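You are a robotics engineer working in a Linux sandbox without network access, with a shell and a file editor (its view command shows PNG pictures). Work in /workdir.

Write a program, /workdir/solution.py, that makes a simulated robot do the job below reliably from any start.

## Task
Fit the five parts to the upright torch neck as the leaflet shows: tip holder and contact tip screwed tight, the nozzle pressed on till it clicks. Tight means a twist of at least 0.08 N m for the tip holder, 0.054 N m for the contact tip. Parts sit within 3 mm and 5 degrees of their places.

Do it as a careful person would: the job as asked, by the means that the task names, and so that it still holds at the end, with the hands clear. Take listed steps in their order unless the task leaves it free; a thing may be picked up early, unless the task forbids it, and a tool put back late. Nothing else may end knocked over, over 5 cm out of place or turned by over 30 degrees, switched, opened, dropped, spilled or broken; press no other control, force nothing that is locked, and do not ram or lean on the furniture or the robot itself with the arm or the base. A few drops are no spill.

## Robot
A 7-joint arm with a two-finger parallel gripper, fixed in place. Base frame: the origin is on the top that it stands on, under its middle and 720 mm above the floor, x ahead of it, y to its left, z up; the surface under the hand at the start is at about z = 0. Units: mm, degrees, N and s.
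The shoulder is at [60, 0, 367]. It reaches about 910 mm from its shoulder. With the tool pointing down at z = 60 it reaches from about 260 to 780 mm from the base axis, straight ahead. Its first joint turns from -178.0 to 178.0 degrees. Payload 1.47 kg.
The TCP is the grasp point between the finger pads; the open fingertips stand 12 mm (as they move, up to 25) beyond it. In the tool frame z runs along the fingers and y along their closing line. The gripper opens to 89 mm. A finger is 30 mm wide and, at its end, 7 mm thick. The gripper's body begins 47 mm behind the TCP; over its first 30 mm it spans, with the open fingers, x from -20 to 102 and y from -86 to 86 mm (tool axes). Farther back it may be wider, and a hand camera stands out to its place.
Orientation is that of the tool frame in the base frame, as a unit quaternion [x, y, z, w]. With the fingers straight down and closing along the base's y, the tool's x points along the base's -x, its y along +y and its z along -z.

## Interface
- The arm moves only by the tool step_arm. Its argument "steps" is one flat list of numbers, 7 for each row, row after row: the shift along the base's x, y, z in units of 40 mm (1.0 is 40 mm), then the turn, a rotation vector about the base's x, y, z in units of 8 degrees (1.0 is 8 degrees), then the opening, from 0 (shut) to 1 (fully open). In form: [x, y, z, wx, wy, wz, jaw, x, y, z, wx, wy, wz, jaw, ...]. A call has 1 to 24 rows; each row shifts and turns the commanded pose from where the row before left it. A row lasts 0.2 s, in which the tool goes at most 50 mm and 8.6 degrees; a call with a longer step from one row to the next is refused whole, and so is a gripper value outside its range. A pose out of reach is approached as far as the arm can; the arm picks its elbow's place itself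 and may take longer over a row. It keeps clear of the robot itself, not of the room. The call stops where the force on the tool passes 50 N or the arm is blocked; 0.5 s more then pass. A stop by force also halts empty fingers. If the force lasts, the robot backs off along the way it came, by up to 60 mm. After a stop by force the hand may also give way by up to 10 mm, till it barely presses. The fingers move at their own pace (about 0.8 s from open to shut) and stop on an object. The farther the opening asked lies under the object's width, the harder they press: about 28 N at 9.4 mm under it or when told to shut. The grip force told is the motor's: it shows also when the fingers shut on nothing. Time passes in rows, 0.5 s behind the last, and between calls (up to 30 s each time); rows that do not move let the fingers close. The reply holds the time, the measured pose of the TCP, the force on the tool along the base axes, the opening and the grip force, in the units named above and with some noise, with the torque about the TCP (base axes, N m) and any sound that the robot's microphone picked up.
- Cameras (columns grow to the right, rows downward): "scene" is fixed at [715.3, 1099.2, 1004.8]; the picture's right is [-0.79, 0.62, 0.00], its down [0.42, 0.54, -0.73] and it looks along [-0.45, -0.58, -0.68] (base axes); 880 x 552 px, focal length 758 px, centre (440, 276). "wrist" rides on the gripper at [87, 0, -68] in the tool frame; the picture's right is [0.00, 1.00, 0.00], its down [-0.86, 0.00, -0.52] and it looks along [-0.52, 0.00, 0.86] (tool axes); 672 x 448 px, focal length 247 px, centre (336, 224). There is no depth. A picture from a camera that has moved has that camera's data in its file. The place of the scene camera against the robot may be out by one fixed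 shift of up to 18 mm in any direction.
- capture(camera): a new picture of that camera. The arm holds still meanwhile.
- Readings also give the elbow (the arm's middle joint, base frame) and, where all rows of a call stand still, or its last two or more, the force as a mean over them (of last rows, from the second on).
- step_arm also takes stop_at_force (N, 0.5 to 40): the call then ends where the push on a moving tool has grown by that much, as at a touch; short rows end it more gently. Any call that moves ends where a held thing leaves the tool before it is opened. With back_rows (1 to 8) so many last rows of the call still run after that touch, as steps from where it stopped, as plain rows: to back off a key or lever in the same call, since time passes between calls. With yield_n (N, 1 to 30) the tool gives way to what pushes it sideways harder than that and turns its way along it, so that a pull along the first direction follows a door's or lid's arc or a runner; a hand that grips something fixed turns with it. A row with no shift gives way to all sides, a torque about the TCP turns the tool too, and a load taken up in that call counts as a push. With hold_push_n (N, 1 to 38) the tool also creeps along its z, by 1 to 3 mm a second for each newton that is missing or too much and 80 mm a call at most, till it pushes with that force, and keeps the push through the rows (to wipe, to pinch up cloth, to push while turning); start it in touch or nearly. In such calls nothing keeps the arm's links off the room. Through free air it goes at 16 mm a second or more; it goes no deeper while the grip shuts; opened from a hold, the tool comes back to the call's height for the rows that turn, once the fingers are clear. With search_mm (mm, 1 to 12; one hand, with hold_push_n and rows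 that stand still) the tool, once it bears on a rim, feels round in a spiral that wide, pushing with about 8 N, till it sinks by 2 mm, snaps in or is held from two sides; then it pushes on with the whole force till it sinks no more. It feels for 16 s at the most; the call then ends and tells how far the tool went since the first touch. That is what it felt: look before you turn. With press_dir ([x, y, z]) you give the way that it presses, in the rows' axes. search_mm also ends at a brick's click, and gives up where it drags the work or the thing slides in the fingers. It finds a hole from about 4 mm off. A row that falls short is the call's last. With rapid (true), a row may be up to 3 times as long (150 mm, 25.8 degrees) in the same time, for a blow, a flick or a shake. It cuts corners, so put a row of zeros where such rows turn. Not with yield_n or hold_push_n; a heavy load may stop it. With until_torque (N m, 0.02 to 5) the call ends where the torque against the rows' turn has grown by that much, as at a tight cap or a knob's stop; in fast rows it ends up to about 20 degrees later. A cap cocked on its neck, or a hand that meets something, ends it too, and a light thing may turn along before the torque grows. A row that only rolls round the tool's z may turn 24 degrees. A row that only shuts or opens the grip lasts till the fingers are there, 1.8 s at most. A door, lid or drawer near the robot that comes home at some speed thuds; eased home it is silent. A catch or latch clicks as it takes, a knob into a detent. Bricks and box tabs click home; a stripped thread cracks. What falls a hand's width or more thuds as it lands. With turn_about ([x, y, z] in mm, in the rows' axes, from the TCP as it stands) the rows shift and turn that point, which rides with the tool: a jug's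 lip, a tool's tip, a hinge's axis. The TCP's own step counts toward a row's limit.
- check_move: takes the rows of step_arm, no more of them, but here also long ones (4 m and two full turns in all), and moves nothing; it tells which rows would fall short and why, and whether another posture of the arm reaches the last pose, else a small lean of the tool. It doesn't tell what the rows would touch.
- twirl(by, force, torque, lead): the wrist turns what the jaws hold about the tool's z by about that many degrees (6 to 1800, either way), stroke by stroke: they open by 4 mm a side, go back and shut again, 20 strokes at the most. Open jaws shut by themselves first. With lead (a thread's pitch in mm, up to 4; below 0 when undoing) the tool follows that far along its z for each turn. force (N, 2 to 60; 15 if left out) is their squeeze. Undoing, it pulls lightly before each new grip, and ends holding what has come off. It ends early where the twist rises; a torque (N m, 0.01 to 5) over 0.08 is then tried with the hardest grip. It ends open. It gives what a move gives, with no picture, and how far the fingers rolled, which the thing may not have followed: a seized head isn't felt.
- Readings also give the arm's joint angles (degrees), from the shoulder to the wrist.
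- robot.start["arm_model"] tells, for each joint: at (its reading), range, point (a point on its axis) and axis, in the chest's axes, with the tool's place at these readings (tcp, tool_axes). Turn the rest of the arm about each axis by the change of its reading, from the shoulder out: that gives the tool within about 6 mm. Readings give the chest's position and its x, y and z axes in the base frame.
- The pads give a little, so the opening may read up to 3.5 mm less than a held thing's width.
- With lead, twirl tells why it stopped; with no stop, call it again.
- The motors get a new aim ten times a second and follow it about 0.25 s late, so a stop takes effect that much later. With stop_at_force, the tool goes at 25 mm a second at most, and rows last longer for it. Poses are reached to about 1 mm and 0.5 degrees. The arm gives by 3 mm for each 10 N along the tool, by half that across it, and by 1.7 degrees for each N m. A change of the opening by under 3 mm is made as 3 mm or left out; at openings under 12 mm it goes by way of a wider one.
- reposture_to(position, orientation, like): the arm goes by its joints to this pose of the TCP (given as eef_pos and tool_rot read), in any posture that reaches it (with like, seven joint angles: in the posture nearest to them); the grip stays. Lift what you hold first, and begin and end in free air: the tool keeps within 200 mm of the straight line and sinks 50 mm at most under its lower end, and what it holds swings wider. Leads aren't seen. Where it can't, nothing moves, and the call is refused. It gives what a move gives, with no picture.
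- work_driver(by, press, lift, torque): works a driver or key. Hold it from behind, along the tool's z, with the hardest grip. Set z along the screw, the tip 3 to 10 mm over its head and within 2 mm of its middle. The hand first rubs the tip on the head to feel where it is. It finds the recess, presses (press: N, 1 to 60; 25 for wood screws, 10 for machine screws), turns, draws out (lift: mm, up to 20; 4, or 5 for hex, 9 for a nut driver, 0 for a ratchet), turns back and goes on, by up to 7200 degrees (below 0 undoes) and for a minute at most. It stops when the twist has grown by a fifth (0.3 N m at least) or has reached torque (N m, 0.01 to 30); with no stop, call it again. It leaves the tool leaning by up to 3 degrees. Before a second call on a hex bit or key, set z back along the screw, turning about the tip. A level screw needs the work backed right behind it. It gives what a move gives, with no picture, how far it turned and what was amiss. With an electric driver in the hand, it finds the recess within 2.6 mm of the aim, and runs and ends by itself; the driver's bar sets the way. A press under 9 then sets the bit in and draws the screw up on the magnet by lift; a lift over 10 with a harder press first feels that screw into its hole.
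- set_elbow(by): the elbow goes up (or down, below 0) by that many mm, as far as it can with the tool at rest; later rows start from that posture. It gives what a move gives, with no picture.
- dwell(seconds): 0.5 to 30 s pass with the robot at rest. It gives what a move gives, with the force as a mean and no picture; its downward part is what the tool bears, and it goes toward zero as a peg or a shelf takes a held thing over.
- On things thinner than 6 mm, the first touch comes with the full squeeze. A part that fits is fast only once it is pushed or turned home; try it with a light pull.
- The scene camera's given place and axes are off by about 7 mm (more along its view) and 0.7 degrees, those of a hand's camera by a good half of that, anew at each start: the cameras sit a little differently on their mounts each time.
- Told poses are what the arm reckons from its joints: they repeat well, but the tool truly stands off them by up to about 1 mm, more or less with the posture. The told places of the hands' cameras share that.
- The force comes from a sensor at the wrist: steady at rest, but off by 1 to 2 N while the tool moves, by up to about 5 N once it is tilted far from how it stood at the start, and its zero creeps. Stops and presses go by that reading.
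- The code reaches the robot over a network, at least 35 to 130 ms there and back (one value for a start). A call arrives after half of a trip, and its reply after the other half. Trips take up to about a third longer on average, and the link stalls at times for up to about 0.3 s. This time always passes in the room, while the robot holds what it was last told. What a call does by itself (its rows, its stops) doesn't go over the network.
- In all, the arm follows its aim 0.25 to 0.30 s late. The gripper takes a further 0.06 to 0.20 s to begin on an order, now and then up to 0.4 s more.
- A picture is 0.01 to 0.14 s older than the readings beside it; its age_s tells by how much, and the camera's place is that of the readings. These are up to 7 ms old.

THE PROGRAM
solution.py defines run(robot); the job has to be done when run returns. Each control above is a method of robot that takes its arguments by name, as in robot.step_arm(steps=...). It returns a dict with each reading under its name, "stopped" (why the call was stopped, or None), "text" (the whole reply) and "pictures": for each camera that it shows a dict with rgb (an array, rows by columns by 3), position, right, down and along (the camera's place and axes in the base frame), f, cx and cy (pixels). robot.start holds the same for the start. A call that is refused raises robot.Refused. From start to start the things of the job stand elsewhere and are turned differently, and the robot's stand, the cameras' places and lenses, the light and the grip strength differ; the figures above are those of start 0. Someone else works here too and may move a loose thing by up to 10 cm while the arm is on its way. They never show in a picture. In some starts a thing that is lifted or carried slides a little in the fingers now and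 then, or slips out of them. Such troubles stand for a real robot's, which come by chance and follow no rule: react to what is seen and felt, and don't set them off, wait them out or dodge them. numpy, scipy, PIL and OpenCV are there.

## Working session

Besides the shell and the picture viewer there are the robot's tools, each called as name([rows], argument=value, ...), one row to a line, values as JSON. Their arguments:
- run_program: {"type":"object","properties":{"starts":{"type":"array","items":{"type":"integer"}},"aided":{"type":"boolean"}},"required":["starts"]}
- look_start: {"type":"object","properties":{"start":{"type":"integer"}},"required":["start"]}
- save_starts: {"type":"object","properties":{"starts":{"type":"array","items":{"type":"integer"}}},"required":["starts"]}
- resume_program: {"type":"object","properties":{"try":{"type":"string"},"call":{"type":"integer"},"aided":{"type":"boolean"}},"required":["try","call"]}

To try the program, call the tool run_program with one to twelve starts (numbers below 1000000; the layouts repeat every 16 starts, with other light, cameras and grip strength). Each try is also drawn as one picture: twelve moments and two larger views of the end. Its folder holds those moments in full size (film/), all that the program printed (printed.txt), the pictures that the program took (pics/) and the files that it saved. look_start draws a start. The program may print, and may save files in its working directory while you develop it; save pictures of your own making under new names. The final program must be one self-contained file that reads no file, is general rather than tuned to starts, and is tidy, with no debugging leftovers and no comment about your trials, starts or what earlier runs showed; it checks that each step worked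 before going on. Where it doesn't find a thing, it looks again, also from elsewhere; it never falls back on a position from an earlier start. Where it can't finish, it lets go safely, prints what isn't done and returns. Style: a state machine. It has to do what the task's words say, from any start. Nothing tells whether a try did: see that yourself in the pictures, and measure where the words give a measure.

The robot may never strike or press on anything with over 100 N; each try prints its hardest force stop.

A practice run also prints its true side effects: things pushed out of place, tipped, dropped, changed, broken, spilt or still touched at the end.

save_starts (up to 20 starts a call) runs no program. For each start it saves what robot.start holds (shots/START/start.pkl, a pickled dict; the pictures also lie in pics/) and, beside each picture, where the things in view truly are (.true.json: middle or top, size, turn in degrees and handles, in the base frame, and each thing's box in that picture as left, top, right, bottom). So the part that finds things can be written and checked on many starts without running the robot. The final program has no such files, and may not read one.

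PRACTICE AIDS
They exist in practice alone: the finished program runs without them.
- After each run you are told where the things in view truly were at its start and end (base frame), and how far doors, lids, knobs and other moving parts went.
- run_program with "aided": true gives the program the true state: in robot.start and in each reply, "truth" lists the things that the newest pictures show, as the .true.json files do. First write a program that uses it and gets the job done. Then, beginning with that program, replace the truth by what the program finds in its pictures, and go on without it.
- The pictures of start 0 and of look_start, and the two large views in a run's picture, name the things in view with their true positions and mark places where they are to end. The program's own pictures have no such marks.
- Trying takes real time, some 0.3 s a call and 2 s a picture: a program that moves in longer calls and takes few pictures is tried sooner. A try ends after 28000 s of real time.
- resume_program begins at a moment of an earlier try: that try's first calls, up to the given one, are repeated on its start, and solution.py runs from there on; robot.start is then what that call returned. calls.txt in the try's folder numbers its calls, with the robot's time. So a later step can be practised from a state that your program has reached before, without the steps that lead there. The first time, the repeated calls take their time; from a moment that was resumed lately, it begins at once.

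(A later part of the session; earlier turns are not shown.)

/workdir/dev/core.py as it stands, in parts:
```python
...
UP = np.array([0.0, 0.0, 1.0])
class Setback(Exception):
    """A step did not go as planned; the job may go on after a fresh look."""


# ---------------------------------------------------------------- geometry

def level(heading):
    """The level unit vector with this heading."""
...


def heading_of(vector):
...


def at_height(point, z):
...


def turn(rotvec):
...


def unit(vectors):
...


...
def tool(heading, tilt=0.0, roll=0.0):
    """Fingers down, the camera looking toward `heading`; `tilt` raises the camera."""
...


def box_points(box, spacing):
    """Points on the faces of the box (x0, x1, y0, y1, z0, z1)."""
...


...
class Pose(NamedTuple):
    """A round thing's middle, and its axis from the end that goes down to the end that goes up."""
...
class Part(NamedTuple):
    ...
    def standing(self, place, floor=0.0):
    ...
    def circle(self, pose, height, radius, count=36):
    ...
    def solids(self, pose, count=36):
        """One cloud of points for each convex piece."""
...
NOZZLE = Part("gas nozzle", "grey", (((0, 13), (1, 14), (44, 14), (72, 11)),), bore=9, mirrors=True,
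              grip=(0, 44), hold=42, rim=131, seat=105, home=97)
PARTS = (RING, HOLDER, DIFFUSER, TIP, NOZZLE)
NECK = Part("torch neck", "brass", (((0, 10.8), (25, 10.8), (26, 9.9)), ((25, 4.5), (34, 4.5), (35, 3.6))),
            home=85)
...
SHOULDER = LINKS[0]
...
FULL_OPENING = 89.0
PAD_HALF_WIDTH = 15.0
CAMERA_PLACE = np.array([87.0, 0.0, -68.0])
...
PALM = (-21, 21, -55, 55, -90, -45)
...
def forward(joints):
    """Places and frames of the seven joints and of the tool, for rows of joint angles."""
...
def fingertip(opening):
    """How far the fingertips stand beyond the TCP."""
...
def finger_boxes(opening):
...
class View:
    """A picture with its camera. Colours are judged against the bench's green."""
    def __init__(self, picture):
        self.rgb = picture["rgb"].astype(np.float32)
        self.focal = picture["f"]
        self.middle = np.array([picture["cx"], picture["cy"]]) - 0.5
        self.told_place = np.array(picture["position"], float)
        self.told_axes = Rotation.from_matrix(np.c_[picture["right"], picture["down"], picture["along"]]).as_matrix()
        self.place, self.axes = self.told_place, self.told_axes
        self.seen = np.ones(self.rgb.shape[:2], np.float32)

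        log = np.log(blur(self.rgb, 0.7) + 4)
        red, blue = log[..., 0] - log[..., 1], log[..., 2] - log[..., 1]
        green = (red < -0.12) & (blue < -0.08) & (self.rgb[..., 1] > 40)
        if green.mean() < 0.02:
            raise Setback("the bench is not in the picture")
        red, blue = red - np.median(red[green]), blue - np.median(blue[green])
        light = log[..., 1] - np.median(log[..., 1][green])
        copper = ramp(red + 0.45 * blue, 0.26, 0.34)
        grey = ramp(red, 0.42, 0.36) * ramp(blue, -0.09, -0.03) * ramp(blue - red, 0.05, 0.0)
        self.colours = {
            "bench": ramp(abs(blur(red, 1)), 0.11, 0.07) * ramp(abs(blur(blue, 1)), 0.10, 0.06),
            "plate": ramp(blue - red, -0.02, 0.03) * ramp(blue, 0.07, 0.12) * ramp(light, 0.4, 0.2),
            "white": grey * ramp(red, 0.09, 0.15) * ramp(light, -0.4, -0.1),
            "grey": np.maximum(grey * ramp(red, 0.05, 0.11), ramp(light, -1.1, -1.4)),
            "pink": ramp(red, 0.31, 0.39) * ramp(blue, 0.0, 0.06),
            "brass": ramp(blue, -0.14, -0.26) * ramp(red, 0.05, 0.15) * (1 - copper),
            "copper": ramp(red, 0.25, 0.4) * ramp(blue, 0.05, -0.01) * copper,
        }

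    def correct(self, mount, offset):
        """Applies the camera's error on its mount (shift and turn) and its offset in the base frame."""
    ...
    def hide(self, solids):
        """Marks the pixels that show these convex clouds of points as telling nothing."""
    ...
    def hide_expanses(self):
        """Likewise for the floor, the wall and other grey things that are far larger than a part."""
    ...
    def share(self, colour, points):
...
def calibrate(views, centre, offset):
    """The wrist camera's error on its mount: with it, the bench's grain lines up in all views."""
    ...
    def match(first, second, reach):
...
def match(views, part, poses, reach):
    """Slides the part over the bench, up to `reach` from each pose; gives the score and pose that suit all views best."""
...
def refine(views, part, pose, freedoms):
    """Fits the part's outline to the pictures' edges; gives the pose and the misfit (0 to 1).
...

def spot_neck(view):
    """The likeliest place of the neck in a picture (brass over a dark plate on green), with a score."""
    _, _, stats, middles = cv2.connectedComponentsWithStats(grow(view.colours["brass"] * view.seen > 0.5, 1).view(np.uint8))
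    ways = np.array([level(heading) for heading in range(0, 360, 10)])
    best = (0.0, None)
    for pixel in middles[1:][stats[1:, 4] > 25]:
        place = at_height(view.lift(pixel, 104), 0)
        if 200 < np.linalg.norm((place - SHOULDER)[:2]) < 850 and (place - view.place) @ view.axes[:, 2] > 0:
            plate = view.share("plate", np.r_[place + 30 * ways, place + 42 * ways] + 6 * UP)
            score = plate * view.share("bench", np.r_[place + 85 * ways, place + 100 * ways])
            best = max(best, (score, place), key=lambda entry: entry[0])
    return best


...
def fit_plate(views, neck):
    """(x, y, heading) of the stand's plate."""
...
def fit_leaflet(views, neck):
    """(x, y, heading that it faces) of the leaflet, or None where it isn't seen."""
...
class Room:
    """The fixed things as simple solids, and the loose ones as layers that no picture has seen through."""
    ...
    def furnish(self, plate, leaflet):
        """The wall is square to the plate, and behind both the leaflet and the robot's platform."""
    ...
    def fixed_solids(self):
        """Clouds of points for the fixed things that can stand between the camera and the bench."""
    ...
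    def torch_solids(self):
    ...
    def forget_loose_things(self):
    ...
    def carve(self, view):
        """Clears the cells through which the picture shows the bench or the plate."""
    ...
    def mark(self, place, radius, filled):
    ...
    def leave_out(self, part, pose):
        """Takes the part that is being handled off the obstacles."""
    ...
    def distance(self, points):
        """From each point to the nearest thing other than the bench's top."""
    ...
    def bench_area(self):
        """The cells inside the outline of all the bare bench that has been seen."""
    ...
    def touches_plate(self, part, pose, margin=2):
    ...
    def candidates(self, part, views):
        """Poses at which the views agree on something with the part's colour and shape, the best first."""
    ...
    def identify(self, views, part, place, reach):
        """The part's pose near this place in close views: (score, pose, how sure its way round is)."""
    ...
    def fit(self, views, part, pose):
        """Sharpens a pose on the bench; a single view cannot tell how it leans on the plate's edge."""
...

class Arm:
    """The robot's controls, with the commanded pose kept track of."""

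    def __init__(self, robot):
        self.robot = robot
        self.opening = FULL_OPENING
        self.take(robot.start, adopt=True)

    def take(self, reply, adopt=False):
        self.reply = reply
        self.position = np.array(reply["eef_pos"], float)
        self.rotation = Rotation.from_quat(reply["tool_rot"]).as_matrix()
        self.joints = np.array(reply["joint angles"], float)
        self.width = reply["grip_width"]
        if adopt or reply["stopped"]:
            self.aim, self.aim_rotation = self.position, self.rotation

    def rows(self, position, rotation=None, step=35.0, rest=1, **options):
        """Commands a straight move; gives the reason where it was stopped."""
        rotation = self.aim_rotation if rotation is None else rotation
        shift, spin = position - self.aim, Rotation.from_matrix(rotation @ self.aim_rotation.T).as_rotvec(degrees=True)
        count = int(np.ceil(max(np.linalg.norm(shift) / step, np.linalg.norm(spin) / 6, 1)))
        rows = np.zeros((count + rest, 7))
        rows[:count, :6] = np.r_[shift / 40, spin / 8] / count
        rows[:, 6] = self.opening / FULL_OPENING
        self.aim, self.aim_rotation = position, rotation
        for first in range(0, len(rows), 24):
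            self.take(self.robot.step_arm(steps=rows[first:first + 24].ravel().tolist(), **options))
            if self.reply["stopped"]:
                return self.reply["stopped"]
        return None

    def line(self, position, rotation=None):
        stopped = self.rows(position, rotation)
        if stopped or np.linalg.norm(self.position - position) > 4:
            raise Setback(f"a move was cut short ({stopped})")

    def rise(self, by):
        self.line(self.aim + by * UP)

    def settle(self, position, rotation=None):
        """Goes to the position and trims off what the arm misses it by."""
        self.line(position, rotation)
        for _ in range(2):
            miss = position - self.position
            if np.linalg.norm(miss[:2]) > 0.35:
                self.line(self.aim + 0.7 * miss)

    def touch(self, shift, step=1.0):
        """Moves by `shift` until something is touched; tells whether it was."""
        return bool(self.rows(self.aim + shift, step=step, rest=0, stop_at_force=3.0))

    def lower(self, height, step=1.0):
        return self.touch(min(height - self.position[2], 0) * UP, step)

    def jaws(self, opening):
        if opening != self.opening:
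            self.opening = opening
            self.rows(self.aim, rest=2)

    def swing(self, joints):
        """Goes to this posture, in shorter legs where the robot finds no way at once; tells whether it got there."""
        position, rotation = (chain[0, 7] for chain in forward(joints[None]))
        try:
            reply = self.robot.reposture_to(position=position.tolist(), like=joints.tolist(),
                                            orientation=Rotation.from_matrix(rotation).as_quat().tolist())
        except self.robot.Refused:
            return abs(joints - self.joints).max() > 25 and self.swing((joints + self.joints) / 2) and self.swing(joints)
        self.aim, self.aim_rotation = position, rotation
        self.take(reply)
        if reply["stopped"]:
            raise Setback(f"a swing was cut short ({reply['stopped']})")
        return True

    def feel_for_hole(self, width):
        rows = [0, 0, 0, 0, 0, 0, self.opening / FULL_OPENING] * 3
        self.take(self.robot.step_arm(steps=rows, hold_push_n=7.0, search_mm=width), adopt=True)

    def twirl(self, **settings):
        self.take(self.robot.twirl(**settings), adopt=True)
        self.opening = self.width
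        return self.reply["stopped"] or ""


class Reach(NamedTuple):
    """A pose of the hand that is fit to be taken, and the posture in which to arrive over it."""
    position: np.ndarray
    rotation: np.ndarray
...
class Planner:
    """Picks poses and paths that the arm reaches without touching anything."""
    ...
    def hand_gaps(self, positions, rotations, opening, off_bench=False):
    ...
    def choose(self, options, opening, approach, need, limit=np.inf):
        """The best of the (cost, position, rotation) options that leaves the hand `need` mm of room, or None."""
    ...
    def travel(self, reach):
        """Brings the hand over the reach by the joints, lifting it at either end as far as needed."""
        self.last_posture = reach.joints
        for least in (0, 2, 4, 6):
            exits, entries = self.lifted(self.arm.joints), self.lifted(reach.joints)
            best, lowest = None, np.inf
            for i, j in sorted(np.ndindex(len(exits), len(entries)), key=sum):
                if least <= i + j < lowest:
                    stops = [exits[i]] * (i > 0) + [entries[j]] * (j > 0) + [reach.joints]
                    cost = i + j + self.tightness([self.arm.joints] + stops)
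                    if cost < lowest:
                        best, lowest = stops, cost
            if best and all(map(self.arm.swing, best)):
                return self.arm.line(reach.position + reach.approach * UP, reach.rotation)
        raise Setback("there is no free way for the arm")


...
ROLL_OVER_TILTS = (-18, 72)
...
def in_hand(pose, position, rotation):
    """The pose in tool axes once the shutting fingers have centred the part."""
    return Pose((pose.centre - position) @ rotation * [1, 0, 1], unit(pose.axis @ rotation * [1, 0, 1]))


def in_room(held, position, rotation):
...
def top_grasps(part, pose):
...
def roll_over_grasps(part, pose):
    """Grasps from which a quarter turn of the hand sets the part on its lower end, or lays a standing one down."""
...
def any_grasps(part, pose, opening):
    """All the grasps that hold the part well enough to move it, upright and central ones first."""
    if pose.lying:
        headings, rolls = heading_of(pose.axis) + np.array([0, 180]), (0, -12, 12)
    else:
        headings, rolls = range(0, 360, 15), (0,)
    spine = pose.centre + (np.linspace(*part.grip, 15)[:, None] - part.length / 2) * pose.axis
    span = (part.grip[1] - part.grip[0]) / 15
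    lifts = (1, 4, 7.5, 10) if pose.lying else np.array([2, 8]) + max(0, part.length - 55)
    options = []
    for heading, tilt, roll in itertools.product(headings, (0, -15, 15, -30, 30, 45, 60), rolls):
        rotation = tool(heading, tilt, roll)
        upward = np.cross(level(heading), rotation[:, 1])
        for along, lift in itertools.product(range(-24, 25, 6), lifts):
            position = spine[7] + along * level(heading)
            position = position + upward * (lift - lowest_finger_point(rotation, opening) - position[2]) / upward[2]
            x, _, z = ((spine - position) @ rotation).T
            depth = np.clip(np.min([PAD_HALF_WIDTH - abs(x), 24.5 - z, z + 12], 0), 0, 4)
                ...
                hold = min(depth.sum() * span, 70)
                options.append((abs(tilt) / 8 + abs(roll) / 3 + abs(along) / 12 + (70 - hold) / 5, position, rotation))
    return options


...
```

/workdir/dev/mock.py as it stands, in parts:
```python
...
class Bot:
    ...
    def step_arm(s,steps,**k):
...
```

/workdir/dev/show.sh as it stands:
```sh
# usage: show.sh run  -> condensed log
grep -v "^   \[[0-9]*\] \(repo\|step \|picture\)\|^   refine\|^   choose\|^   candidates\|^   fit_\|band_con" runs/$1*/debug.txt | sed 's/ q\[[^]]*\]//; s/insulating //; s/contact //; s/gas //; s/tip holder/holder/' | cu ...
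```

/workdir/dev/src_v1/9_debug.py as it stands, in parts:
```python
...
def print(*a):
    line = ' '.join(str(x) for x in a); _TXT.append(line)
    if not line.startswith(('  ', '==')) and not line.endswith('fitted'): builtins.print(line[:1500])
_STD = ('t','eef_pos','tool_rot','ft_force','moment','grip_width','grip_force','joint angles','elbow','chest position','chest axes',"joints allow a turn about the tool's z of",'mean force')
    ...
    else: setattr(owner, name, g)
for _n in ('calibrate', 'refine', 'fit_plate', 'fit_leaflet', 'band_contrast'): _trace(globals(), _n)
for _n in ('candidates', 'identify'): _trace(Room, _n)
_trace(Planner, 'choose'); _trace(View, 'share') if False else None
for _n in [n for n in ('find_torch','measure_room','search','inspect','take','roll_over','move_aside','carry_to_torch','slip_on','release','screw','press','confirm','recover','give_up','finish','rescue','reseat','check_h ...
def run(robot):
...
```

```bash
cd /workdir; python - <<'E'
p='/workdir/dev/src/1_base.py';s=open(p).read()
s=s.replace('''    """A step did not go as planned; the job may go on after a fresh look."""
''','''    """A step did not go as planned; the job may go on after a fresh look."""


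class Snag(Setback):
    """A setback that may come from how the arm went about it, so that another way is to be preferred."""
''')
open(p,'w').write(s)

p='/workdir/dev/src/2_vision.py';s=open(p).read()
s=s.replace('''            raise Setback("the bench is not in the picture")
''','''            green[:], self.seen[:] = True, 0
''')
s=s.replace('''def spot_neck(view):''','''def measure_slide(view, part, pose, slides):
    """The pose of a held, upright part that may have slid by about one of these heights; None if none fits."""
    sideways = 0.3 * view.axes[:, 0]
    fits = [refine([view], part, Pose(pose.centre + slide * UP, pose.axis), [[0, 0, 3, 0, 0, 0], [*sideways, 0, 0, 0]])
            for slide in slides]
    fitted, misfit = min(fits, key=lambda fit: fit[1])
    return Pose(at_height(pose.centre, fitted.centre[2]), pose.axis) if misfit < 0.6 else None


def spot_neck(view):''')
open(p,'w').write(s)

p='/workdir/dev/src/4_arm.py';s=open(p).read()
a=s.index('class Arm:');b=s.index('    def rise(self, by):')
s=s[:a]+'''class Arm:
    """The robot's controls, with the commanded pose kept track of."""
    FREE_STEP, CARRY_STEP = 35.0, 11.0      # mm per row

    def __init__(self, robot):
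        self.robot = robot
        self.opening = FULL_OPENING
        self.take(robot.start, adopt=True)

    def take(self, reply, adopt=False):
        self.reply = reply
        self.position = np.array(reply["eef_pos"], float)
        self.rotation = Rotation.from_quat(reply["tool_rot"]).as_matrix()
        self.joints = np.array(reply["joint angles"], float)
        self.width = reply["grip_width"]
        if adopt or reply["stopped"]:
            self.aim, self.aim_rotation = self.position, self.rotation

    @property
    def gripping(self):
        return self.opening == 0 and self.width > 4

    def follow(self, positions, rotations, rest=0, **options):
        """Commands these poses, one a row; gives the reason where the move was stopped."""
        spins = Rotation.from_matrix(rotations @ np.r_[[self.aim_rotation], rotations[:-1]].transpose(0, 2, 1))
        rows = np.zeros((len(positions) + rest, 7))
        rows[:len(positions), :6] = np.c_[np.diff(np.r_[[self.aim], positions], axis=0) / 40, spins.as_rotvec(degrees=True) / 8]
        rows[:, 6] = self.opening / FULL_OPENING
        self.aim, self.aim_rotation = positions[-1], rotations[-1]
        for first in range(0, len(rows), 24):
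            self.take(self.robot.step_arm(steps=rows[first:first + 24].ravel().tolist(), **options))
            if self.reply["stopped"]:
                return self.reply["stopped"]
        return None

    def rows(self, position, rotation=None, step=None, rest=1, **options):
        """Commands a straight move; gives the reason where it was stopped."""
        rotation = self.aim_rotation if rotation is None else rotation
        step = step or (self.CARRY_STEP if self.gripping else self.FREE_STEP)
        shift, spin = position - self.aim, Rotation.from_matrix(rotation @ self.aim_rotation.T).as_rotvec(degrees=True)
        count = int(np.ceil(max(np.linalg.norm(shift) / step, np.linalg.norm(spin) / 6, 1)))
        shares = np.arange(1, count + 1)[:, None] / count
        return self.follow(self.aim + shares * shift, turn(shares * spin) @ self.aim_rotation, rest, **options)

    def check(self, stopped):
        if stopped and "left the tool" in stopped:
            raise Setback("it slipped out of the fingers")
        if stopped:
            raise Snag(f"a move was cut short ({stopped})")

    def line(self, position, rotation=None):
        self.check(self.rows(position, rotation))
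        if np.linalg.norm(self.position - position) > 4:
            raise Snag("a move fell short")

'''+s[b:]
s=s.replace('''        self.take(reply)
        if reply["stopped"]:
            raise Setback(f"a swing was cut short ({reply['stopped']})")
        return True
''','''        self.take(reply)
        self.check(reply["stopped"])
        return True

    def glide(self, joints):
        """Like `swing`, but slowly, so that a part that slips out of the fingers is not flung across the bench."""
        way = np.linspace(self.joints, joints, 500)
        positions, rotations = (chain[:, 7] for chain in forward(way))
        spins = np.degrees(Rotation.from_matrix(rotations[1:] @ rotations[:-1].transpose(0, 2, 1)).magnitude())
        shifts = np.linalg.norm(np.diff(positions, axis=0), axis=1)
        clock = np.cumsum(np.maximum(np.maximum(shifts / self.CARRY_STEP, spins / 5), abs(way[1] - way[0]).max() / 5))
        stops = 1 + np.searchsorted(clock, np.linspace(0, clock[-1], 2 + int(clock[-1]))[1:])
        for leg in np.array_split(stops, 1 + len(stops) // 12):
            self.check(self.follow(positions[leg], rotations[leg]))
            if abs(self.joints - way[leg[-1]]).max() > 20 and not self.swing(way[leg[-1]]):
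                return False
        return True
''')
s=s.replace('''            if best and all(map(self.arm.swing, best)):''','''            if best and all(map(self.arm.glide if len(self.load) else self.arm.swing, best)):''')
s=s.replace('raise Setback("there is no free way for the arm")','raise Snag("there is no free way for the arm")')
s=s.replace('''    return Pose((pose.centre - position) @ rotation * [1, 0, 1], unit(pose.axis @ rotation * [1, 0, 1]))
''','''    axis = pose.axis @ rotation
    return Pose((pose.centre - position) @ rotation * [1, 0, 1], unit(axis * ([0, 1, 0] if abs(axis[1]) > 0.7 else [1, 0, 1])))
''')
s=s.replace("abs(tilt) / 8 + abs(roll) / 3 +","abs(tilt) / 8 + abs(roll) +")
s=s.rstrip('\n')+'''


def end_grasps(part, pose):
    """Grasps by the two ends, for a part that lies up against something."""
    options = []
    for flip, tilt, aside, lift in itertools.product((-90, 90), (0, -15, 15, -30, 30), range(-12, 13, 3), (1, 4, 7.5)):
        heading = heading_of(pose.axis) + flip
        rotation = tool(heading, tilt)
        corners = np.array([[x, 0, fingertip(part.length)] for x in (-PAD_HALF_WIDTH, PAD_HALF_WIDTH)])
        position = at_height(pose.centre + aside * level(heading), lift - (corners @ rotation[2]).min())
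        position -= (position[2] - pose.centre[2]) * np.tan(np.radians(tilt)) * level(heading)
        x, _, z = (pose.centre - position) @ rotation
        if abs(x) < PAD_HALF_WIDTH - 2 and z < fingertip(part.length) - 2:
            options.append((abs(tilt) / 8 + abs(aside) / 4 + lift / 2, position, rotation))
    return options

'''
open(p,'w').write(s)
E
cat > dev/src/5_job.py <<'E'
# ---------------------------------------------------------------- the job

class Job:
    """The state machine: each state does one step, checks it and returns the next state."""
    LOOK_OPENING = 60.0
    SETBACKS_PER_PART = 16
    MOVES_PER_PART = 20
    SEARCHES_IN_A_ROW = 6

    def __init__(self, robot):
        self.robot = robot
        self.arm, self.room = Arm(robot), Room()
        self.planner = Planner(self.arm, self.room)
        self.mount, self.offset = np.zeros(6), np.zeros(3)
        self.calibrated = self.at_torch = False
        self.to_fit = list(PARTS)
        self.setbacks = self.moves = self.searches = 0
        self.pose = self.held = None
        self.leads = []

    @property
    def part(self):
        return self.to_fit[0]

    def run(self):
        state = self.find_torch
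        while state:
            try:
                state = state()
            except (Setback, self.robot.Refused) as setback:
                print(f"{self.part.name}: {setback}")
                self.setbacks += 1
                if isinstance(setback, Snag):
                    self.planner.shunned.append(self.planner.last_posture)
                state = self.recover if self.setbacks <= self.SETBACKS_PER_PART else self.give_up

    # ------------------------------------------------------------ looking

    def look(self):
        """A wrist picture in which the hand is masked."""
        view = View(self.robot.capture(camera="wrist")["pictures"]["wrist"])
        view.correct(self.mount, self.offset)
        view.hide([self.arm.position + box_points(box, 100) @ self.arm.rotation.T
                   for box in finger_boxes(self.arm.width) + [PALM]])
        return view

    def look_at_bench(self):
        view = self.look()
        view.hide(self.room.fixed_solids() + self.room.torch_solids())
        self.room.carve(view)
        return view

    def tour(self, centre, height, back, twist=0):
        """Takes the camera to four sides of a place in turn."""
        self.arm.jaws(self.LOOK_OPENING)
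        toward = heading_of(SHOULDER - centre)
        for offset in np.array([-135, -45, 45, 135]) * (1 if self.arm.joints[6] > 0 else -1) + twist:
            heading = toward + offset
            options = [(up / 20, at_height(centre, height + up) - back * level(heading), tool(heading))
                       for up in (0, 50, 100)]
            reach = self.planner.choose(options, self.LOOK_OPENING, approach=0, need=22)
            if reach:
                self.planner.travel(reach)
                yield self.look()

    def viewpoint(self, pose, earlier):
        """A reach from which the camera has a close, free view of the pose, unlike that in the earlier views."""
        options = []
        for heading, height, ahead in itertools.product(range(0, 360, 20), (0, 40, 90, 160), (0, 45, 90, -40)):
            position = at_height(pose.centre, max(80, 2 * pose.centre[2] + 45) + height) + ahead * level(heading)
            options.append((height / 10 + abs(ahead) / 15, position, tool(heading)))
        cameras = np.array([position + rotation @ CAMERA_PLACE for _, position, rotation in options])
        sight = self.room.distance(np.linspace(cameras, pose.centre + 0.35 * (cameras - pose.centre), 8)).min(0)
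        extras = np.maximum(25 - sight, 0)
        for view in earlier:
            apart = np.degrees(np.arccos(unit(cameras - pose.centre) @ unit(view.place - pose.centre)))
            extras += np.maximum(38 - apart, 0) * (1.0 if view is earlier[-1] else 0.3)
        options = [(cost + extra, *rest) for (cost, *rest), extra in zip(options, extras)]
        return self.planner.choose(options, self.LOOK_OPENING, approach=0, need=15)

    # ------------------------------------------------------------ states: getting to know the place

    def find_torch(self):
        for way in (None, 0, 55, -55):
            if way is not None:
                position = at_height(SHOULDER + 450 * level(way), 380)
                reach = self.planner.choose([(0, position, tool(way + 180))], FULL_OPENING, approach=0, need=20)
                if reach is None:
                    continue
                self.planner.travel(reach)
            for camera in ("scene", "wrist"):
                score, place = spot_neck(View(self.robot.capture(camera=camera)["pictures"][camera]))
                if score > 0.5:
                    self.room.neck = place
                    return self.measure_room
        raise Setback("the torch neck is not to be seen")

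    def measure_room(self):
        room, twist = self.room, (0, 20, -20)[self.setbacks % 3]
        high = list(self.tour(room.neck, 335, 60, twist))
        places = [place for score, place in map(spot_neck, high) if score > 0.4]
        if len(places) < 2:
            raise Setback("the torch neck is not where it seemed to be")
        room.neck = np.median(places, 0)
        self.place_furniture(high, [])
        low, offsets = [], []
        for view in self.tour(room.neck, 165, 0, twist):
            low.append(view)
            offsets.append(view.told_place - self.arm.position - self.arm.rotation @ CAMERA_PLACE)
        if len(low) < 4:
            raise Setback("the torch neck cannot be seen from all sides")
        self.offset = np.mean(offsets, 0) * [1, 1, 0]
        self.mount = calibrate(high + low, room.neck, self.offset)
        _, neck = match(low, NECK, [NECK.standing(room.neck, NECK.home)], 10)
        neck, misfit = refine(low, NECK, neck, [[3, 0, 0, 0, 0, 0], [0, 3, 0, 0, 0, 0], [0, 0, 1, 0, 0, 0]])
        if misfit > 0.7:
            raise Setback("the torch neck's outline does not fit")
        room.neck = at_height(neck.centre, 0)
        self.place_furniture(high, low)
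        self.calibrated = True
        return self.search

    def place_furniture(self, high, low):
        leaflet = fit_leaflet(high, self.room.neck)
        if leaflet is None:
            raise Setback("the leaflet is not to be seen")
        self.room.furnish(fit_plate(high + low, self.room.neck), leaflet)

    def search(self):
        """Maps the bench afresh and lists where the part may be; each failure widens the search."""
        room = self.room
        if self.searches == self.SEARCHES_IN_A_ROW:
            return self.give_up
        room.filled = None
        views = list(self.tour(room.neck, 250, 50, twist=(0, 25, -25)[self.searches % 3]))
        if self.searches > 1:
            way = heading_of(room.neck - SHOULDER) + (90, -90, 0, 180)[(self.searches - 2) % 4]
            views += self.tour(room.neck + 170 * level(way), 300, 0)
        room.forget_loose_things()
        for view in views:
            view.hide(room.fixed_solids() + room.torch_solids())
            view.hide_expanses()
            room.carve(view)
        self.searches += 1
        self.leads = [pose for score, pose in room.candidates(self.part, views)[:self.searches] if score > 0.35]
        return self.inspect

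    def inspect(self):
        """Looks closely at the next lead from two sides, or more if need be, to learn just how the part lies."""
        if not self.leads:
            print(f"{self.part.name}: not found")
            return self.search
        pose, views = self.leads.pop(0), []
        self.arm.jaws(self.LOOK_OPENING)
        while len(views) < 4:
            reach = self.viewpoint(pose, views)
            if reach is None:
                break
            self.planner.travel(reach)
            views.append(self.look_at_bench())
            score, pose, sureness = self.room.identify(views[-3:], self.part, pose.centre, 25)
            if score < 0.45:
                break
            if len(views) > 1 and score > 0.65 - 0.03 * len(views) and (sureness >= 1 or len(views) == 4):
                self.pose, self.leads, self.searches = pose, [], 0
                self.room.leave_out(self.part, pose)
                return self.take
        return self.inspect

    # ------------------------------------------------------------ states: getting the part upright in the hand

    def take(self):
        """Takes the part to fit it if it stands, else to stand it up, else to move it to where there is room."""
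        part, pose, planner = self.part, self.pose, self.planner
        self.moves += 1
        if self.moves > self.MOVES_PER_PART:
            return self.give_up
        width = 2 * part.radius
        if not self.room.touches_plate(part, pose):
            grasps = top_grasps(part, pose) if pose.upright else roll_over_grasps(part, pose)
            approach = 70 if part is NOZZLE and not pose.lying else 45
            for play in (18, 12):
                reach = planner.choose(grasps, width + play, approach, need=3, limit=25)
                if reach:
                    self.grasp(reach, width)
                    return self.carry_to_torch if pose.upright else self.roll_over
        for play, need in ((16, 4), (12, 2.5), (7, 1.5), (7, 0)):
            ways = [(any_grasps(part, pose, width + play), width)] + [(end_grasps(part, pose), part.length)] * int(pose.lying)
            for grasps, span in ways:
                reach = planner.choose(grasps, span + play, approach=50, need=need, limit=np.inf if need < 2 else 20)
                if reach:
                    self.grasp(reach, span)
                    return self.move_aside
        raise Setback("there is no way to take hold of it")

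    def grasp(self, reach, span):
        """Takes a last look from over the part, goes down to it, shuts the fingers and lifts it."""
        arm, part, room = self.arm, self.part, self.room
        self.planner.travel(reach)
        arm.jaws(reach.opening)
        views, was = [self.look_at_bench()], self.pose
        turns = (0, -4, 4, -8, 8) if was.lying else (0,)
        score, pose = match(views, part, [Pose(was.centre, turn(angle * UP) @ was.axis) for angle in turns], 14)
        if score < 0.4:
            raise Setback("it is no longer where it was")
        pose, _ = room.fit(views, part, pose)
        swivel = turn((heading_of(pose.axis) - heading_of(was.axis)) * was.lying * UP)
        position = at_height(pose.centre + swivel @ (reach.position - was.centre), reach.position[2])
        rotation = swivel @ reach.rotation
        before, after = self.planner.hand_gaps(np.array([reach.position, position]), np.array([reach.rotation, rotation]),
                                               reach.opening)
        if after < min(0.5, before - 1.5):
            raise Setback("it has shifted toward something else")

        arm.settle(position + reach.approach * UP, rotation)
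        blocked = arm.lower(position[2] + 7, step=2.5) or arm.lower(position[2] - 2 * pose.lying, step=0.8)
        if blocked and arm.position[2] > position[2] + 2.5:
            raise Snag("the fingers met something on the way down")
        if blocked:
            arm.rise(0.5 + fingertip(span) - fingertip(reach.opening))
        if not self.shut_on(span):
            raise Snag(f"the fingers shut to {arm.width} mm, which is not its width")
        self.hold(pose)
        arm.rise(reach.approach)
        self.check_grip()

    def shut_on(self, span):
        self.arm.jaws(0.0)
        return -3.5 < self.arm.width - span < 2

    def hold(self, pose):
        self.held = in_hand(pose, self.arm.position, self.arm.rotation)
        self.planner.load = np.concatenate(self.part.solids(self.held, 8))

    def empty_hand(self):
        self.held, self.planner.load = None, np.empty((0, 3))

    def check_grip(self):
        if not self.arm.gripping:
            raise Setback("it slipped out of the fingers")

    def free_places(self):
        """Places on the bench with room round them, and a cost for each."""
        room = self.room
        inland = cv2.distanceTransform(room.bench_area().view(np.uint8), cv2.DIST_L2, 5)[::14, ::14] * room.CELL
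        places = room.cells[::14, ::14][inland > 70]
        gaps, headroom = room.distance(places + 3 * UP), room.distance(places + 160 * UP)
        out = np.linalg.norm((places - SHOULDER)[:, :2], axis=1)
        costs = (np.linalg.norm((places - self.arm.position)[:, :2], axis=1) / 60 + np.maximum(75 - gaps, 0) / 5
                 + np.maximum(130 - headroom, 0) / 10 + np.maximum(220 - inland[inland > 70], 0) / 15
                 + np.maximum(abs(out - 490) - 70, 0) / 15)
        return [(cost, place) for cost, place, fit in zip(costs, places, (gaps > 30) & (out > 330) & (out < 680)) if fit]

    def resting_position(self, place, rotation):
        """Where the TCP is when the held part, its middle over the place, touches the bench."""
        return at_height(place - rotation @ self.held.centre, -(self.planner.load @ rotation[2]).min())

    def roll_over(self):
        options = []
        for cost, place in self.free_places():
            toward = round(heading_of(SHOULDER - place))
            for offset in (-45, 45, -60, 60, -30, 30):
                rotation = tool(toward + offset, ROLL_OVER_TILTS[1])
                options.append((cost, self.resting_position(place, rotation), rotation))
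        return self.set_down(options)

    def move_aside(self):
        """Sets the part down flat or on end, much as it was taken, but turned so that it is easy to roll over."""
        axis = self.arm.aim_rotation @ self.held.axis
        square = unit(axis * ([1, 1, 0] if abs(axis[2]) < 0.7 else UP))
        options, levelled = [], turn(np.degrees(np.cross(axis, square))) @ self.arm.aim_rotation
        for cost, place in self.free_places():
            for angle in range(0, 360, 30):
                rotation = turn(angle * UP) @ levelled
                facing = (rotation @ self.held.axis) @ unit((place - SHOULDER) * [1, 1, 0])
                options.append((cost + 4 * (1 - facing), self.resting_position(place, rotation), rotation))
        return self.set_down(options)

    def set_down(self, options):
        arm = self.arm
        reach = self.planner.choose(options, min(arm.width + 16, FULL_OPENING), approach=45, need=6)
        if reach is None:
            raise Setback("there is no place to set it down")
        self.planner.travel(reach)
        self.check_grip()
        blocked = arm.lower(reach.position[2] + 8, step=2.5) or arm.lower(reach.position[2] - 20, step=0.6)
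        self.check_grip()
        if not blocked or arm.position[2] > reach.position[2] + 9:
            self.room.mark(reach.position, 40, True)
            raise Setback("it did not meet the bench at the bench's height")
        self.leads = [in_room(self.held, arm.position, arm.rotation)]
        self.let_go(reach.opening)
        arm.rise(45 + self.part.length / 2)
        return self.inspect

    def let_go(self, opening):
        self.arm.jaws(opening)
        self.empty_hand()

    # ------------------------------------------------------------ states: fitting the part

    def over_torch(self, rotation, height):
        """The TCP's position that puts the held part's lower end on the torch's axis at this height."""
        return at_height(self.room.neck, height) - rotation @ self.lower_end()

    def lower_end(self):
        return self.held.centre - self.part.length / 2 * self.held.axis

    def end_height(self):
        return (self.arm.position + self.arm.rotation @ self.lower_end())[2]

    def go_over_torch(self, position_for):
        toward = round(heading_of(SHOULDER - self.room.neck))
        rotations = [(abs(offset) / 30, tool(toward + offset)) for offset in range(-90, 91, 30)]
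        options = [(cost, position_for(rotation), rotation) for cost, rotation in rotations]
        reach = self.planner.choose(options, 2 * self.part.radius, approach=15, need=3)
        if reach is None:
            raise Setback("the hand cannot get over the torch")
        self.planner.travel(reach)
        self.arm.line(reach.position)

    def look_at_hold(self, slides):
        """Sees how far the part has slid in the fingers; tells whether it could be made out."""
        pose = measure_slide(self.look(), self.part, in_room(self.held, self.arm.position, self.arm.rotation), slides)
        if pose:
            self.hold(pose)
        return pose is not None

    def carry_to_torch(self):
        self.at_torch = True
        self.go_over_torch(lambda rotation: self.over_torch(rotation, self.room.torch_top + 14))
        return self.slip_on

    def slip_on(self):
        """Lowers the part onto the torch, feeling for the way in where it meets a rim."""
        arm, part = self.arm, self.part
        rotation = arm.aim_rotation
        for width in (3.0, 5.0, 7.0):
            arm.line(at_height(arm.aim, self.over_torch(rotation, self.room.torch_top + 14)[2]))
            self.check_grip()
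            self.look_at_hold(range(-6, 7, 2))
            arm.settle(self.over_torch(rotation, self.room.torch_top + 6), rotation)
            arm.lower(self.over_torch(rotation, part.rim + 3)[2], step=2.5)
            caught = False
            for felt in (False, True):
                if felt:
                    caught = arm.feel_for_hole(width) and part.pitch
                arm.lower(self.over_torch(rotation, part.seat - 7)[2], step=0.8)
                self.check_grip()
                if self.end_height() < (part.rim if caught else part.seat + min(5, 0.4 * (part.rim - part.seat))):
                    return self.fasten
        raise Setback("it does not go onto the torch")

    def fasten(self):
        return self.screw if self.part.pitch else self.press if self.part is NOZZLE else self.release

    def back_off(self):
        """Opens the fingers and lifts them clear of the part on the torch."""
        top = max(self.room.torch_top, self.part.seat + self.part.length)
        self.let_go(2 * self.part.radius + 16)
        self.arm.line(at_height(self.arm.aim, top + fingertip(0) + 14))
        self.arm.line(at_height(self.room.neck, top + fingertip(0) + 14))

    def release(self):
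        """Lets go of a part that only has to rest in its place, and sees it there."""
        part = self.part
        self.back_off()
        self.arm.jaws(self.LOOK_OPENING)
        view, pose = self.look(), part.standing(self.room.neck, part.home)
        side = np.concatenate([part.circle(pose, height, part.radius) for height in np.linspace(*part.grip, 7)[1:-1]])
        facing = unit((side - pose.centre) * [1, 1, 0]) @ unit((view.place - pose.centre) * [1, 1, 0]) > 0.6
        if view.share(part.colour, side[facing]) < 0.5:
            raise Setback("it is not to be seen in its place")
        return self.next_part

    def screw(self):
        """Starts the thread, centres the hand on the torch, and turns on until the part is tight."""
        arm, part = self.arm, self.part
        self.empty_hand()
        arm.twirl(by=150, force=20, torque=part.twist, lead=part.pitch)
        arm.line(at_height(self.room.neck, part.seat + part.hold - 0.5))
        for _ in range(4):
            ending = arm.twirl(by=1440, force=20, torque=part.twist, lead=part.pitch)
            if ending:
                break
        self.back_off()
        if "torque asked" not in ending:
            raise Setback(f"it did not come tight ({ending})")
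        proud = self.feel_top() - part.home - part.length
        arm.rise(15)
        if abs(proud) > 2:
            raise Setback(f"it came tight {proud:.1f} mm off its place")
        return self.next_part

    def feel_top(self):
        """The height of the top of the part on the torch, felt with the shut fingers."""
        arm = self.arm
        arm.jaws(0.0)
        arm.lower(self.part.home + self.part.length + fingertip(0) - 5, step=0.8)
        return arm.position[2] - fingertip(0)

    def press(self):
        """Presses on the nozzle's top with the shut fingers, keeping them on its axis, till it clicks."""
        arm, part = self.arm, self.part
        self.back_off()
        self.feel_top()
        clicked, unloaded = False, arm.reply["ft_force"][2]
        for _ in range(40):
            push = arm.reply["ft_force"][2] - unloaded
            if clicked or push > 46 or arm.position[2] - fingertip(0) < part.home + part.length - 4:
                break
            stray = (self.room.neck - arm.position) * [1, 1, 0]
            stopped = arm.rows(arm.aim + 0.7 * stray - (2.5 if push < 10 else 1.2) * UP, rest=2)
            clicked = "snap" in arm.reply["text"] or "click" in arm.reply["text"]
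            if stopped:
                break
        proud = arm.position[2] - fingertip(0) - part.home - part.length
        arm.rows(arm.position + 2 * UP, step=8)
        arm.line(at_height(self.room.neck, part.home + part.length + fingertip(0) + 20))
        if not clicked or abs(proud) > 2:
            raise Setback(f"no click; it stands {proud:.1f} mm proud")
        return self.next_part

    def next_part(self):
        part = self.to_fit.pop(0)
        print(f"{part.name}: fitted")
        self.room.torch_top = max(self.room.torch_top, part.home + part.length)
        self.setbacks = self.moves = self.searches = 0
        self.at_torch = False
        return self.search if self.to_fit else self.finish

    # ------------------------------------------------------------ states: trouble and the end

    def recover(self):
        """Gets the hand into free air, then puts down what it holds or goes after the part again."""
        arm = self.arm
        arm.rows(arm.position, rest=2)
        near_torch = self.calibrated and np.linalg.norm((arm.position - self.room.neck)[:2]) < 40
        try_torch, self.at_torch = near_torch and self.at_torch, False
        if arm.gripping and self.held is None:
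            arm.jaws(min(arm.width + 12, FULL_OPENING))
        if not arm.gripping:
            self.empty_hand()
        if not self.calibrated:
            return self.find_torch
        clear = self.room.torch_top + self.part.hold + 20 if near_torch else 110
        arm.rows(at_height(arm.aim, max(arm.aim[2], clear)))
        return self.move_aside if self.held else self.retake if try_torch else self.search

    def retake(self):
        """Feels whether the part is on the torch after all, and if so goes on from there."""
        arm, part = self.arm, self.part
        arm.jaws(2 * part.radius + 24)
        self.go_over_torch(lambda _: at_height(self.room.neck, part.rim + part.length + fingertip(0) + 10))
        if arm.lower(part.seat + part.hold, step=2.5) or not self.shut_on(2 * part.radius):
            self.back_off()
            return self.search
        self.at_torch = True
        self.hold(part.standing(self.room.neck, part.seat))
        if not self.look_at_hold(np.arange(part.home - 2, part.rim + 6, 2) - part.seat):
            self.hold(part.standing(self.room.neck, part.rim))
        return self.fasten if self.end_height() < part.seat + 1.2 else self.slip_on

    def give_up(self):
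        """Sets down what is held, clear of the torch."""
        arm = self.arm
        if arm.gripping:
            if np.linalg.norm((arm.position - self.room.neck)[:2]) < 110:
                arm.rows(at_height(arm.aim, self.room.torch_top + self.part.hold + 20))
                arm.rows(at_height(self.room.neck - 130 * self.room.wall[0], arm.aim[2]))
            arm.lower(10, step=2.5)
            self.let_go(min(arm.width + 16, FULL_OPENING))
        print("Not done: " + ", ".join(part.name for part in self.to_fit))
        return self.finish

    def finish(self):
        self.arm.rows(at_height(self.arm.aim, max(self.arm.aim[2], 300)))
        if not self.to_fit:
            print("All five parts are fitted.")


def run(robot):
    Job(robot).run()
E
python - <<'E'
p='/workdir/dev/src/4_arm.py';s=open(p).read()
s=s.replace('''    def feel_for_hole(self, width):
        rows = [0, 0, 0, 0, 0, 0, self.opening / FULL_OPENING] * 3
        self.take(self.robot.step_arm(steps=rows, hold_push_n=7.0, search_mm=width), adopt=True)
''','''    def feel_for_hole(self, width):
        """Feels round with the held part; tells whether it sank in or is held from two sides."""
        rows = [0, 0, 0, 0, 0, 0, self.opening / FULL_OPENING] * 3
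        self.take(self.robot.step_arm(steps=rows, hold_push_n=7.0, search_mm=width), adopt=True)
        return "held from two sides" in (self.reply["stopped"] or "")
''')
open(p,'w').write(s)
p='/workdir/dev/src/9_debug.py';s=open(p).read()
s=s.replace("'confirm','recover'","'next_part','retake','recover'").replace("'band_contrast'): _trace","'band_contrast', 'measure_slide'): _trace")
s=s.replace("if not line.startswith(('  ', '==')) and not line.endswith('fitted')","if not line.startswith(('  ', '==')) and not line.endswith(': fitted')")
open(p,'w').write(s)
E
sh dev/build.sh; python -m pyflakes dev/core.py 2>/dev/null | head
```

```text
1644 solution.py
```

run_program(starts=[1,6], aided=true)

```text
start 1: the program ran to its end; ended at 917 s after 476 calls; force stops 0; side effects: none; picture: runs/020_start1/film.png
truly, at the start (base frame, mm): insulating ring middle [280.0, 227.0, 6.0], turned 76.0 degrees; gas diffuser middle [568.0, 196.0, 10.0], turned -104.0 degrees; tip holder middle [224.0, 77.0, 8.0], turned 23.0 degrees; contact tip middle [312.0, 100.0, 6.0], turned 56.0 degrees; gas nozzle middle [633.0, 248.0, 14.0], turned -33.0 degrees; leaflet middle [211.0, 416.0, 133.0], turned 45.0 degrees
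truly, at the end (base frame, mm): insulating ring middle [437.0, 150.0, 91.0], turned 61.0 degrees; contact tip middle [436.0, 151.0, 149.0], turned -89.0 degrees; gas nozzle middle [436.0, 151.0, 133.0], turned -90.0 degrees; leaflet middle [211.0, 416.0, 133.0], turned 45.0 degrees
tip holder: it slipped out of the fingers
contact tip: it slipped out of the fingers
All five parts are fitted.

start 6: the program ran to its end; ended at 863 s after 424 calls; force stops 1, the hardest at 50 N; side effects: none; picture: runs/020_start6/film.png
truly, at the start (base frame, mm): insulating ring middle [449.0, -168.0, 6.0], turned -41.0 degrees; gas diffuser middle [362.0, -380.0, 10.0], turned 163.0 degrees; tip holder middle [496.0, -336.0, 8.0], turned 23.0 degrees; contact tip middle [396.0, -331.0, 8.0], turned -91.0 degrees; gas nozzle middle [278.0, -279.0, 14.0], turned -94.0 degrees
truly, at the end (base frame, mm): insulating ring middle [415.0, -270.0, 91.0], turned -54.0 degrees; contact tip middle [415.0, -271.0, 149.0], turned 65.0 degrees; gas nozzle middle [415.0, -271.0, 133.0], turned -148.0 degrees; leaflet middle [182.0, -491.0, 133.0], turned 128.0 degrees
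All five parts are fitted.
```

```bash
cd /workdir; sh dev/show.sh 020_start6 190 | grep -v "stepG" | awk '/== search tip/{f=1} f' ; grep -c . runs/020_start6/debug.txt; grep "REFUSED" runs/020*/debug.txt | cut -c1-200
```

```text
== search tip held None truth ([396.0, -331.0, 8.0], 106)
== inspect tip held None truth ([396.0, -331.0, 8.0], 106)
   identify (0.98 P([ 396.   -328.97    5.9 ] az-146.5 el0.0) 0.40) 0.2s
   identify (0.95 P([ 395.93 -330.27    8.51] az-153.5 el-15.6) 2.31) 0.4s
== take tip held None truth ([396.0, -331.0, 8.0], 106)
== move_aside tip held P([ 0.45 -0.   21.18] az-0.0 el0.7) truth ([396.0, -331.0, 59.0], 106)
== inspect tip held None truth ([399.0, -426.0, 6.0], 90)
   identify (0.92 P([ 399.93 -425.08    5.9 ] az-63.6 el0.0) 1.93) 0.1s
   identify (0.93 P([ 399.81 -425.14    5.9 ] az-63.5 el0.0) 2.58) 0.2s
== take tip held None truth ([399.0, -426.0, 6.0], 90)
== roll_over tip held P([ 0.51  0.   22.43] az0.0 el-17.9) truth ([400.0, -426.0, 51.0], 90)
== inspect tip held None truth ([540.0, -344.0, 17.0], 0)
   identify (0.85 P([ 540.03 -342.48   16.5 ] az0.0 el90.0) 2.48) 0.1s
   identify (0.85 P([ 539.96 -342.52   16.5 ] az0.0 el90.0) 1.80) 0.1s
== take tip held None truth ([540.0, -344.0, 17.0], 0)
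== carry_to_torch tip held P([ 0.5  0.  18.8] az-180.0 el-90.0) truth ([540.0, -344.0, 61.0], 0)
== slip_on tip held P([ 0.5  0.  18.8] az-180.0 el-90.0) truth ([415.0, -270.0, 168.0], 0)
   measure_slide P([ 415.44 -269.52  168.63] az157.0 el89.9) 0.1s
== screw tip held P([ 0.5   0.   19.17] az-180.0 el-90.0) truth ([415.0, -271.0, 153.0], 0)
   [302] twir t558.6 [415.0,-269.3,172.1] F[-0.3,-0.3,0.8] w18.9  {'by': 150, 'force': 20, 'torque': 0.085, 'lead': 1.25}  ['fingers rolled: 150.0', 'strokes: 2']
   [304] twir t635.4 [414.9,-269.6,167.8] F[-0.2,0.3,0.4] w18.9  {'by': 1440, 'force': 20, 'torque': 0.085, 'lead': 1.25}  ['fingers rolled: 935.0', 'strokes: 8', 'stopped: the twist at the 
== next_part tip held None truth ([415.0, -271.0, 149.0], 0)
tip: fitted
== search nozzle held None truth ([278.0, -279.0, 14.0], 90)
== inspect nozzle held None truth ([278.0, -279.0, 14.0], 90)
   identify (0.95 P([ 277.97 -277.53   14.  ] az-93.9 el0.0) 3.03) 0.2s
   identify (0.92 P([ 278.04 -277.34   14.  ] az-93.7 el0.0) 6.14) 0.3s
== take nozzle held None truth ([278.0, -279.0, 14.0], 90)
== roll_over nozzle held P([ 5.15 -0.   12.63] az-0.0 el-17.8) truth ([278.0, -278.0, 59.0], 90)
== inspect nozzle held None truth ([567.0, -343.0, 36.0], 0)
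   identify (1.00 P([ 567.04 -340.51   36.  ] az0.0 el90.0) 8.21) 0.1s
   identify (0.99 P([ 567.11 -340.73   36.  ] az0.0 el90.0) 7.98) 0.3s
== take nozzle held None truth ([567.0, -343.0, 36.0], 0)
== carry_to_torch nozzle held P([ 0.23 -0.    5.9 ] az180.0 el-89.9) truth ([567.0, -343.0, 105.0], 0)
== slip_on nozzle held P([ 0.23 -0.    5.9 ] az180.0 el-89.9) truth ([415.0, -270.0, 215.0], 0)
   measure_slide P([ 415.48 -269.82  214.81] az-83.4 el89.9) 0.0s
   measure_slide P([ 414.46 -268.02  216.53] az77.3 el89.3) 0.0s
   measure_slide P([ 414.17 -269.32  215.43] az-169.2 el89.1) 0.1s
== press nozzle held P([0.23 0.   6.57] az180.0 el-89.9) truth ([416.0, -272.0, 141.0], 3)
== next_part nozzle held None truth ([415.0, -271.0, 133.0], 1)
nozzle: fitted
== finish  held None truth None
All five parts are fitted.
  END [ 415.34 -269.39    0.  ] [-1.54  2.17 -1.21  0.33 -0.24 -0.09] [ 0.42  1.92 -0.  ] cpu 27 left []
685
```

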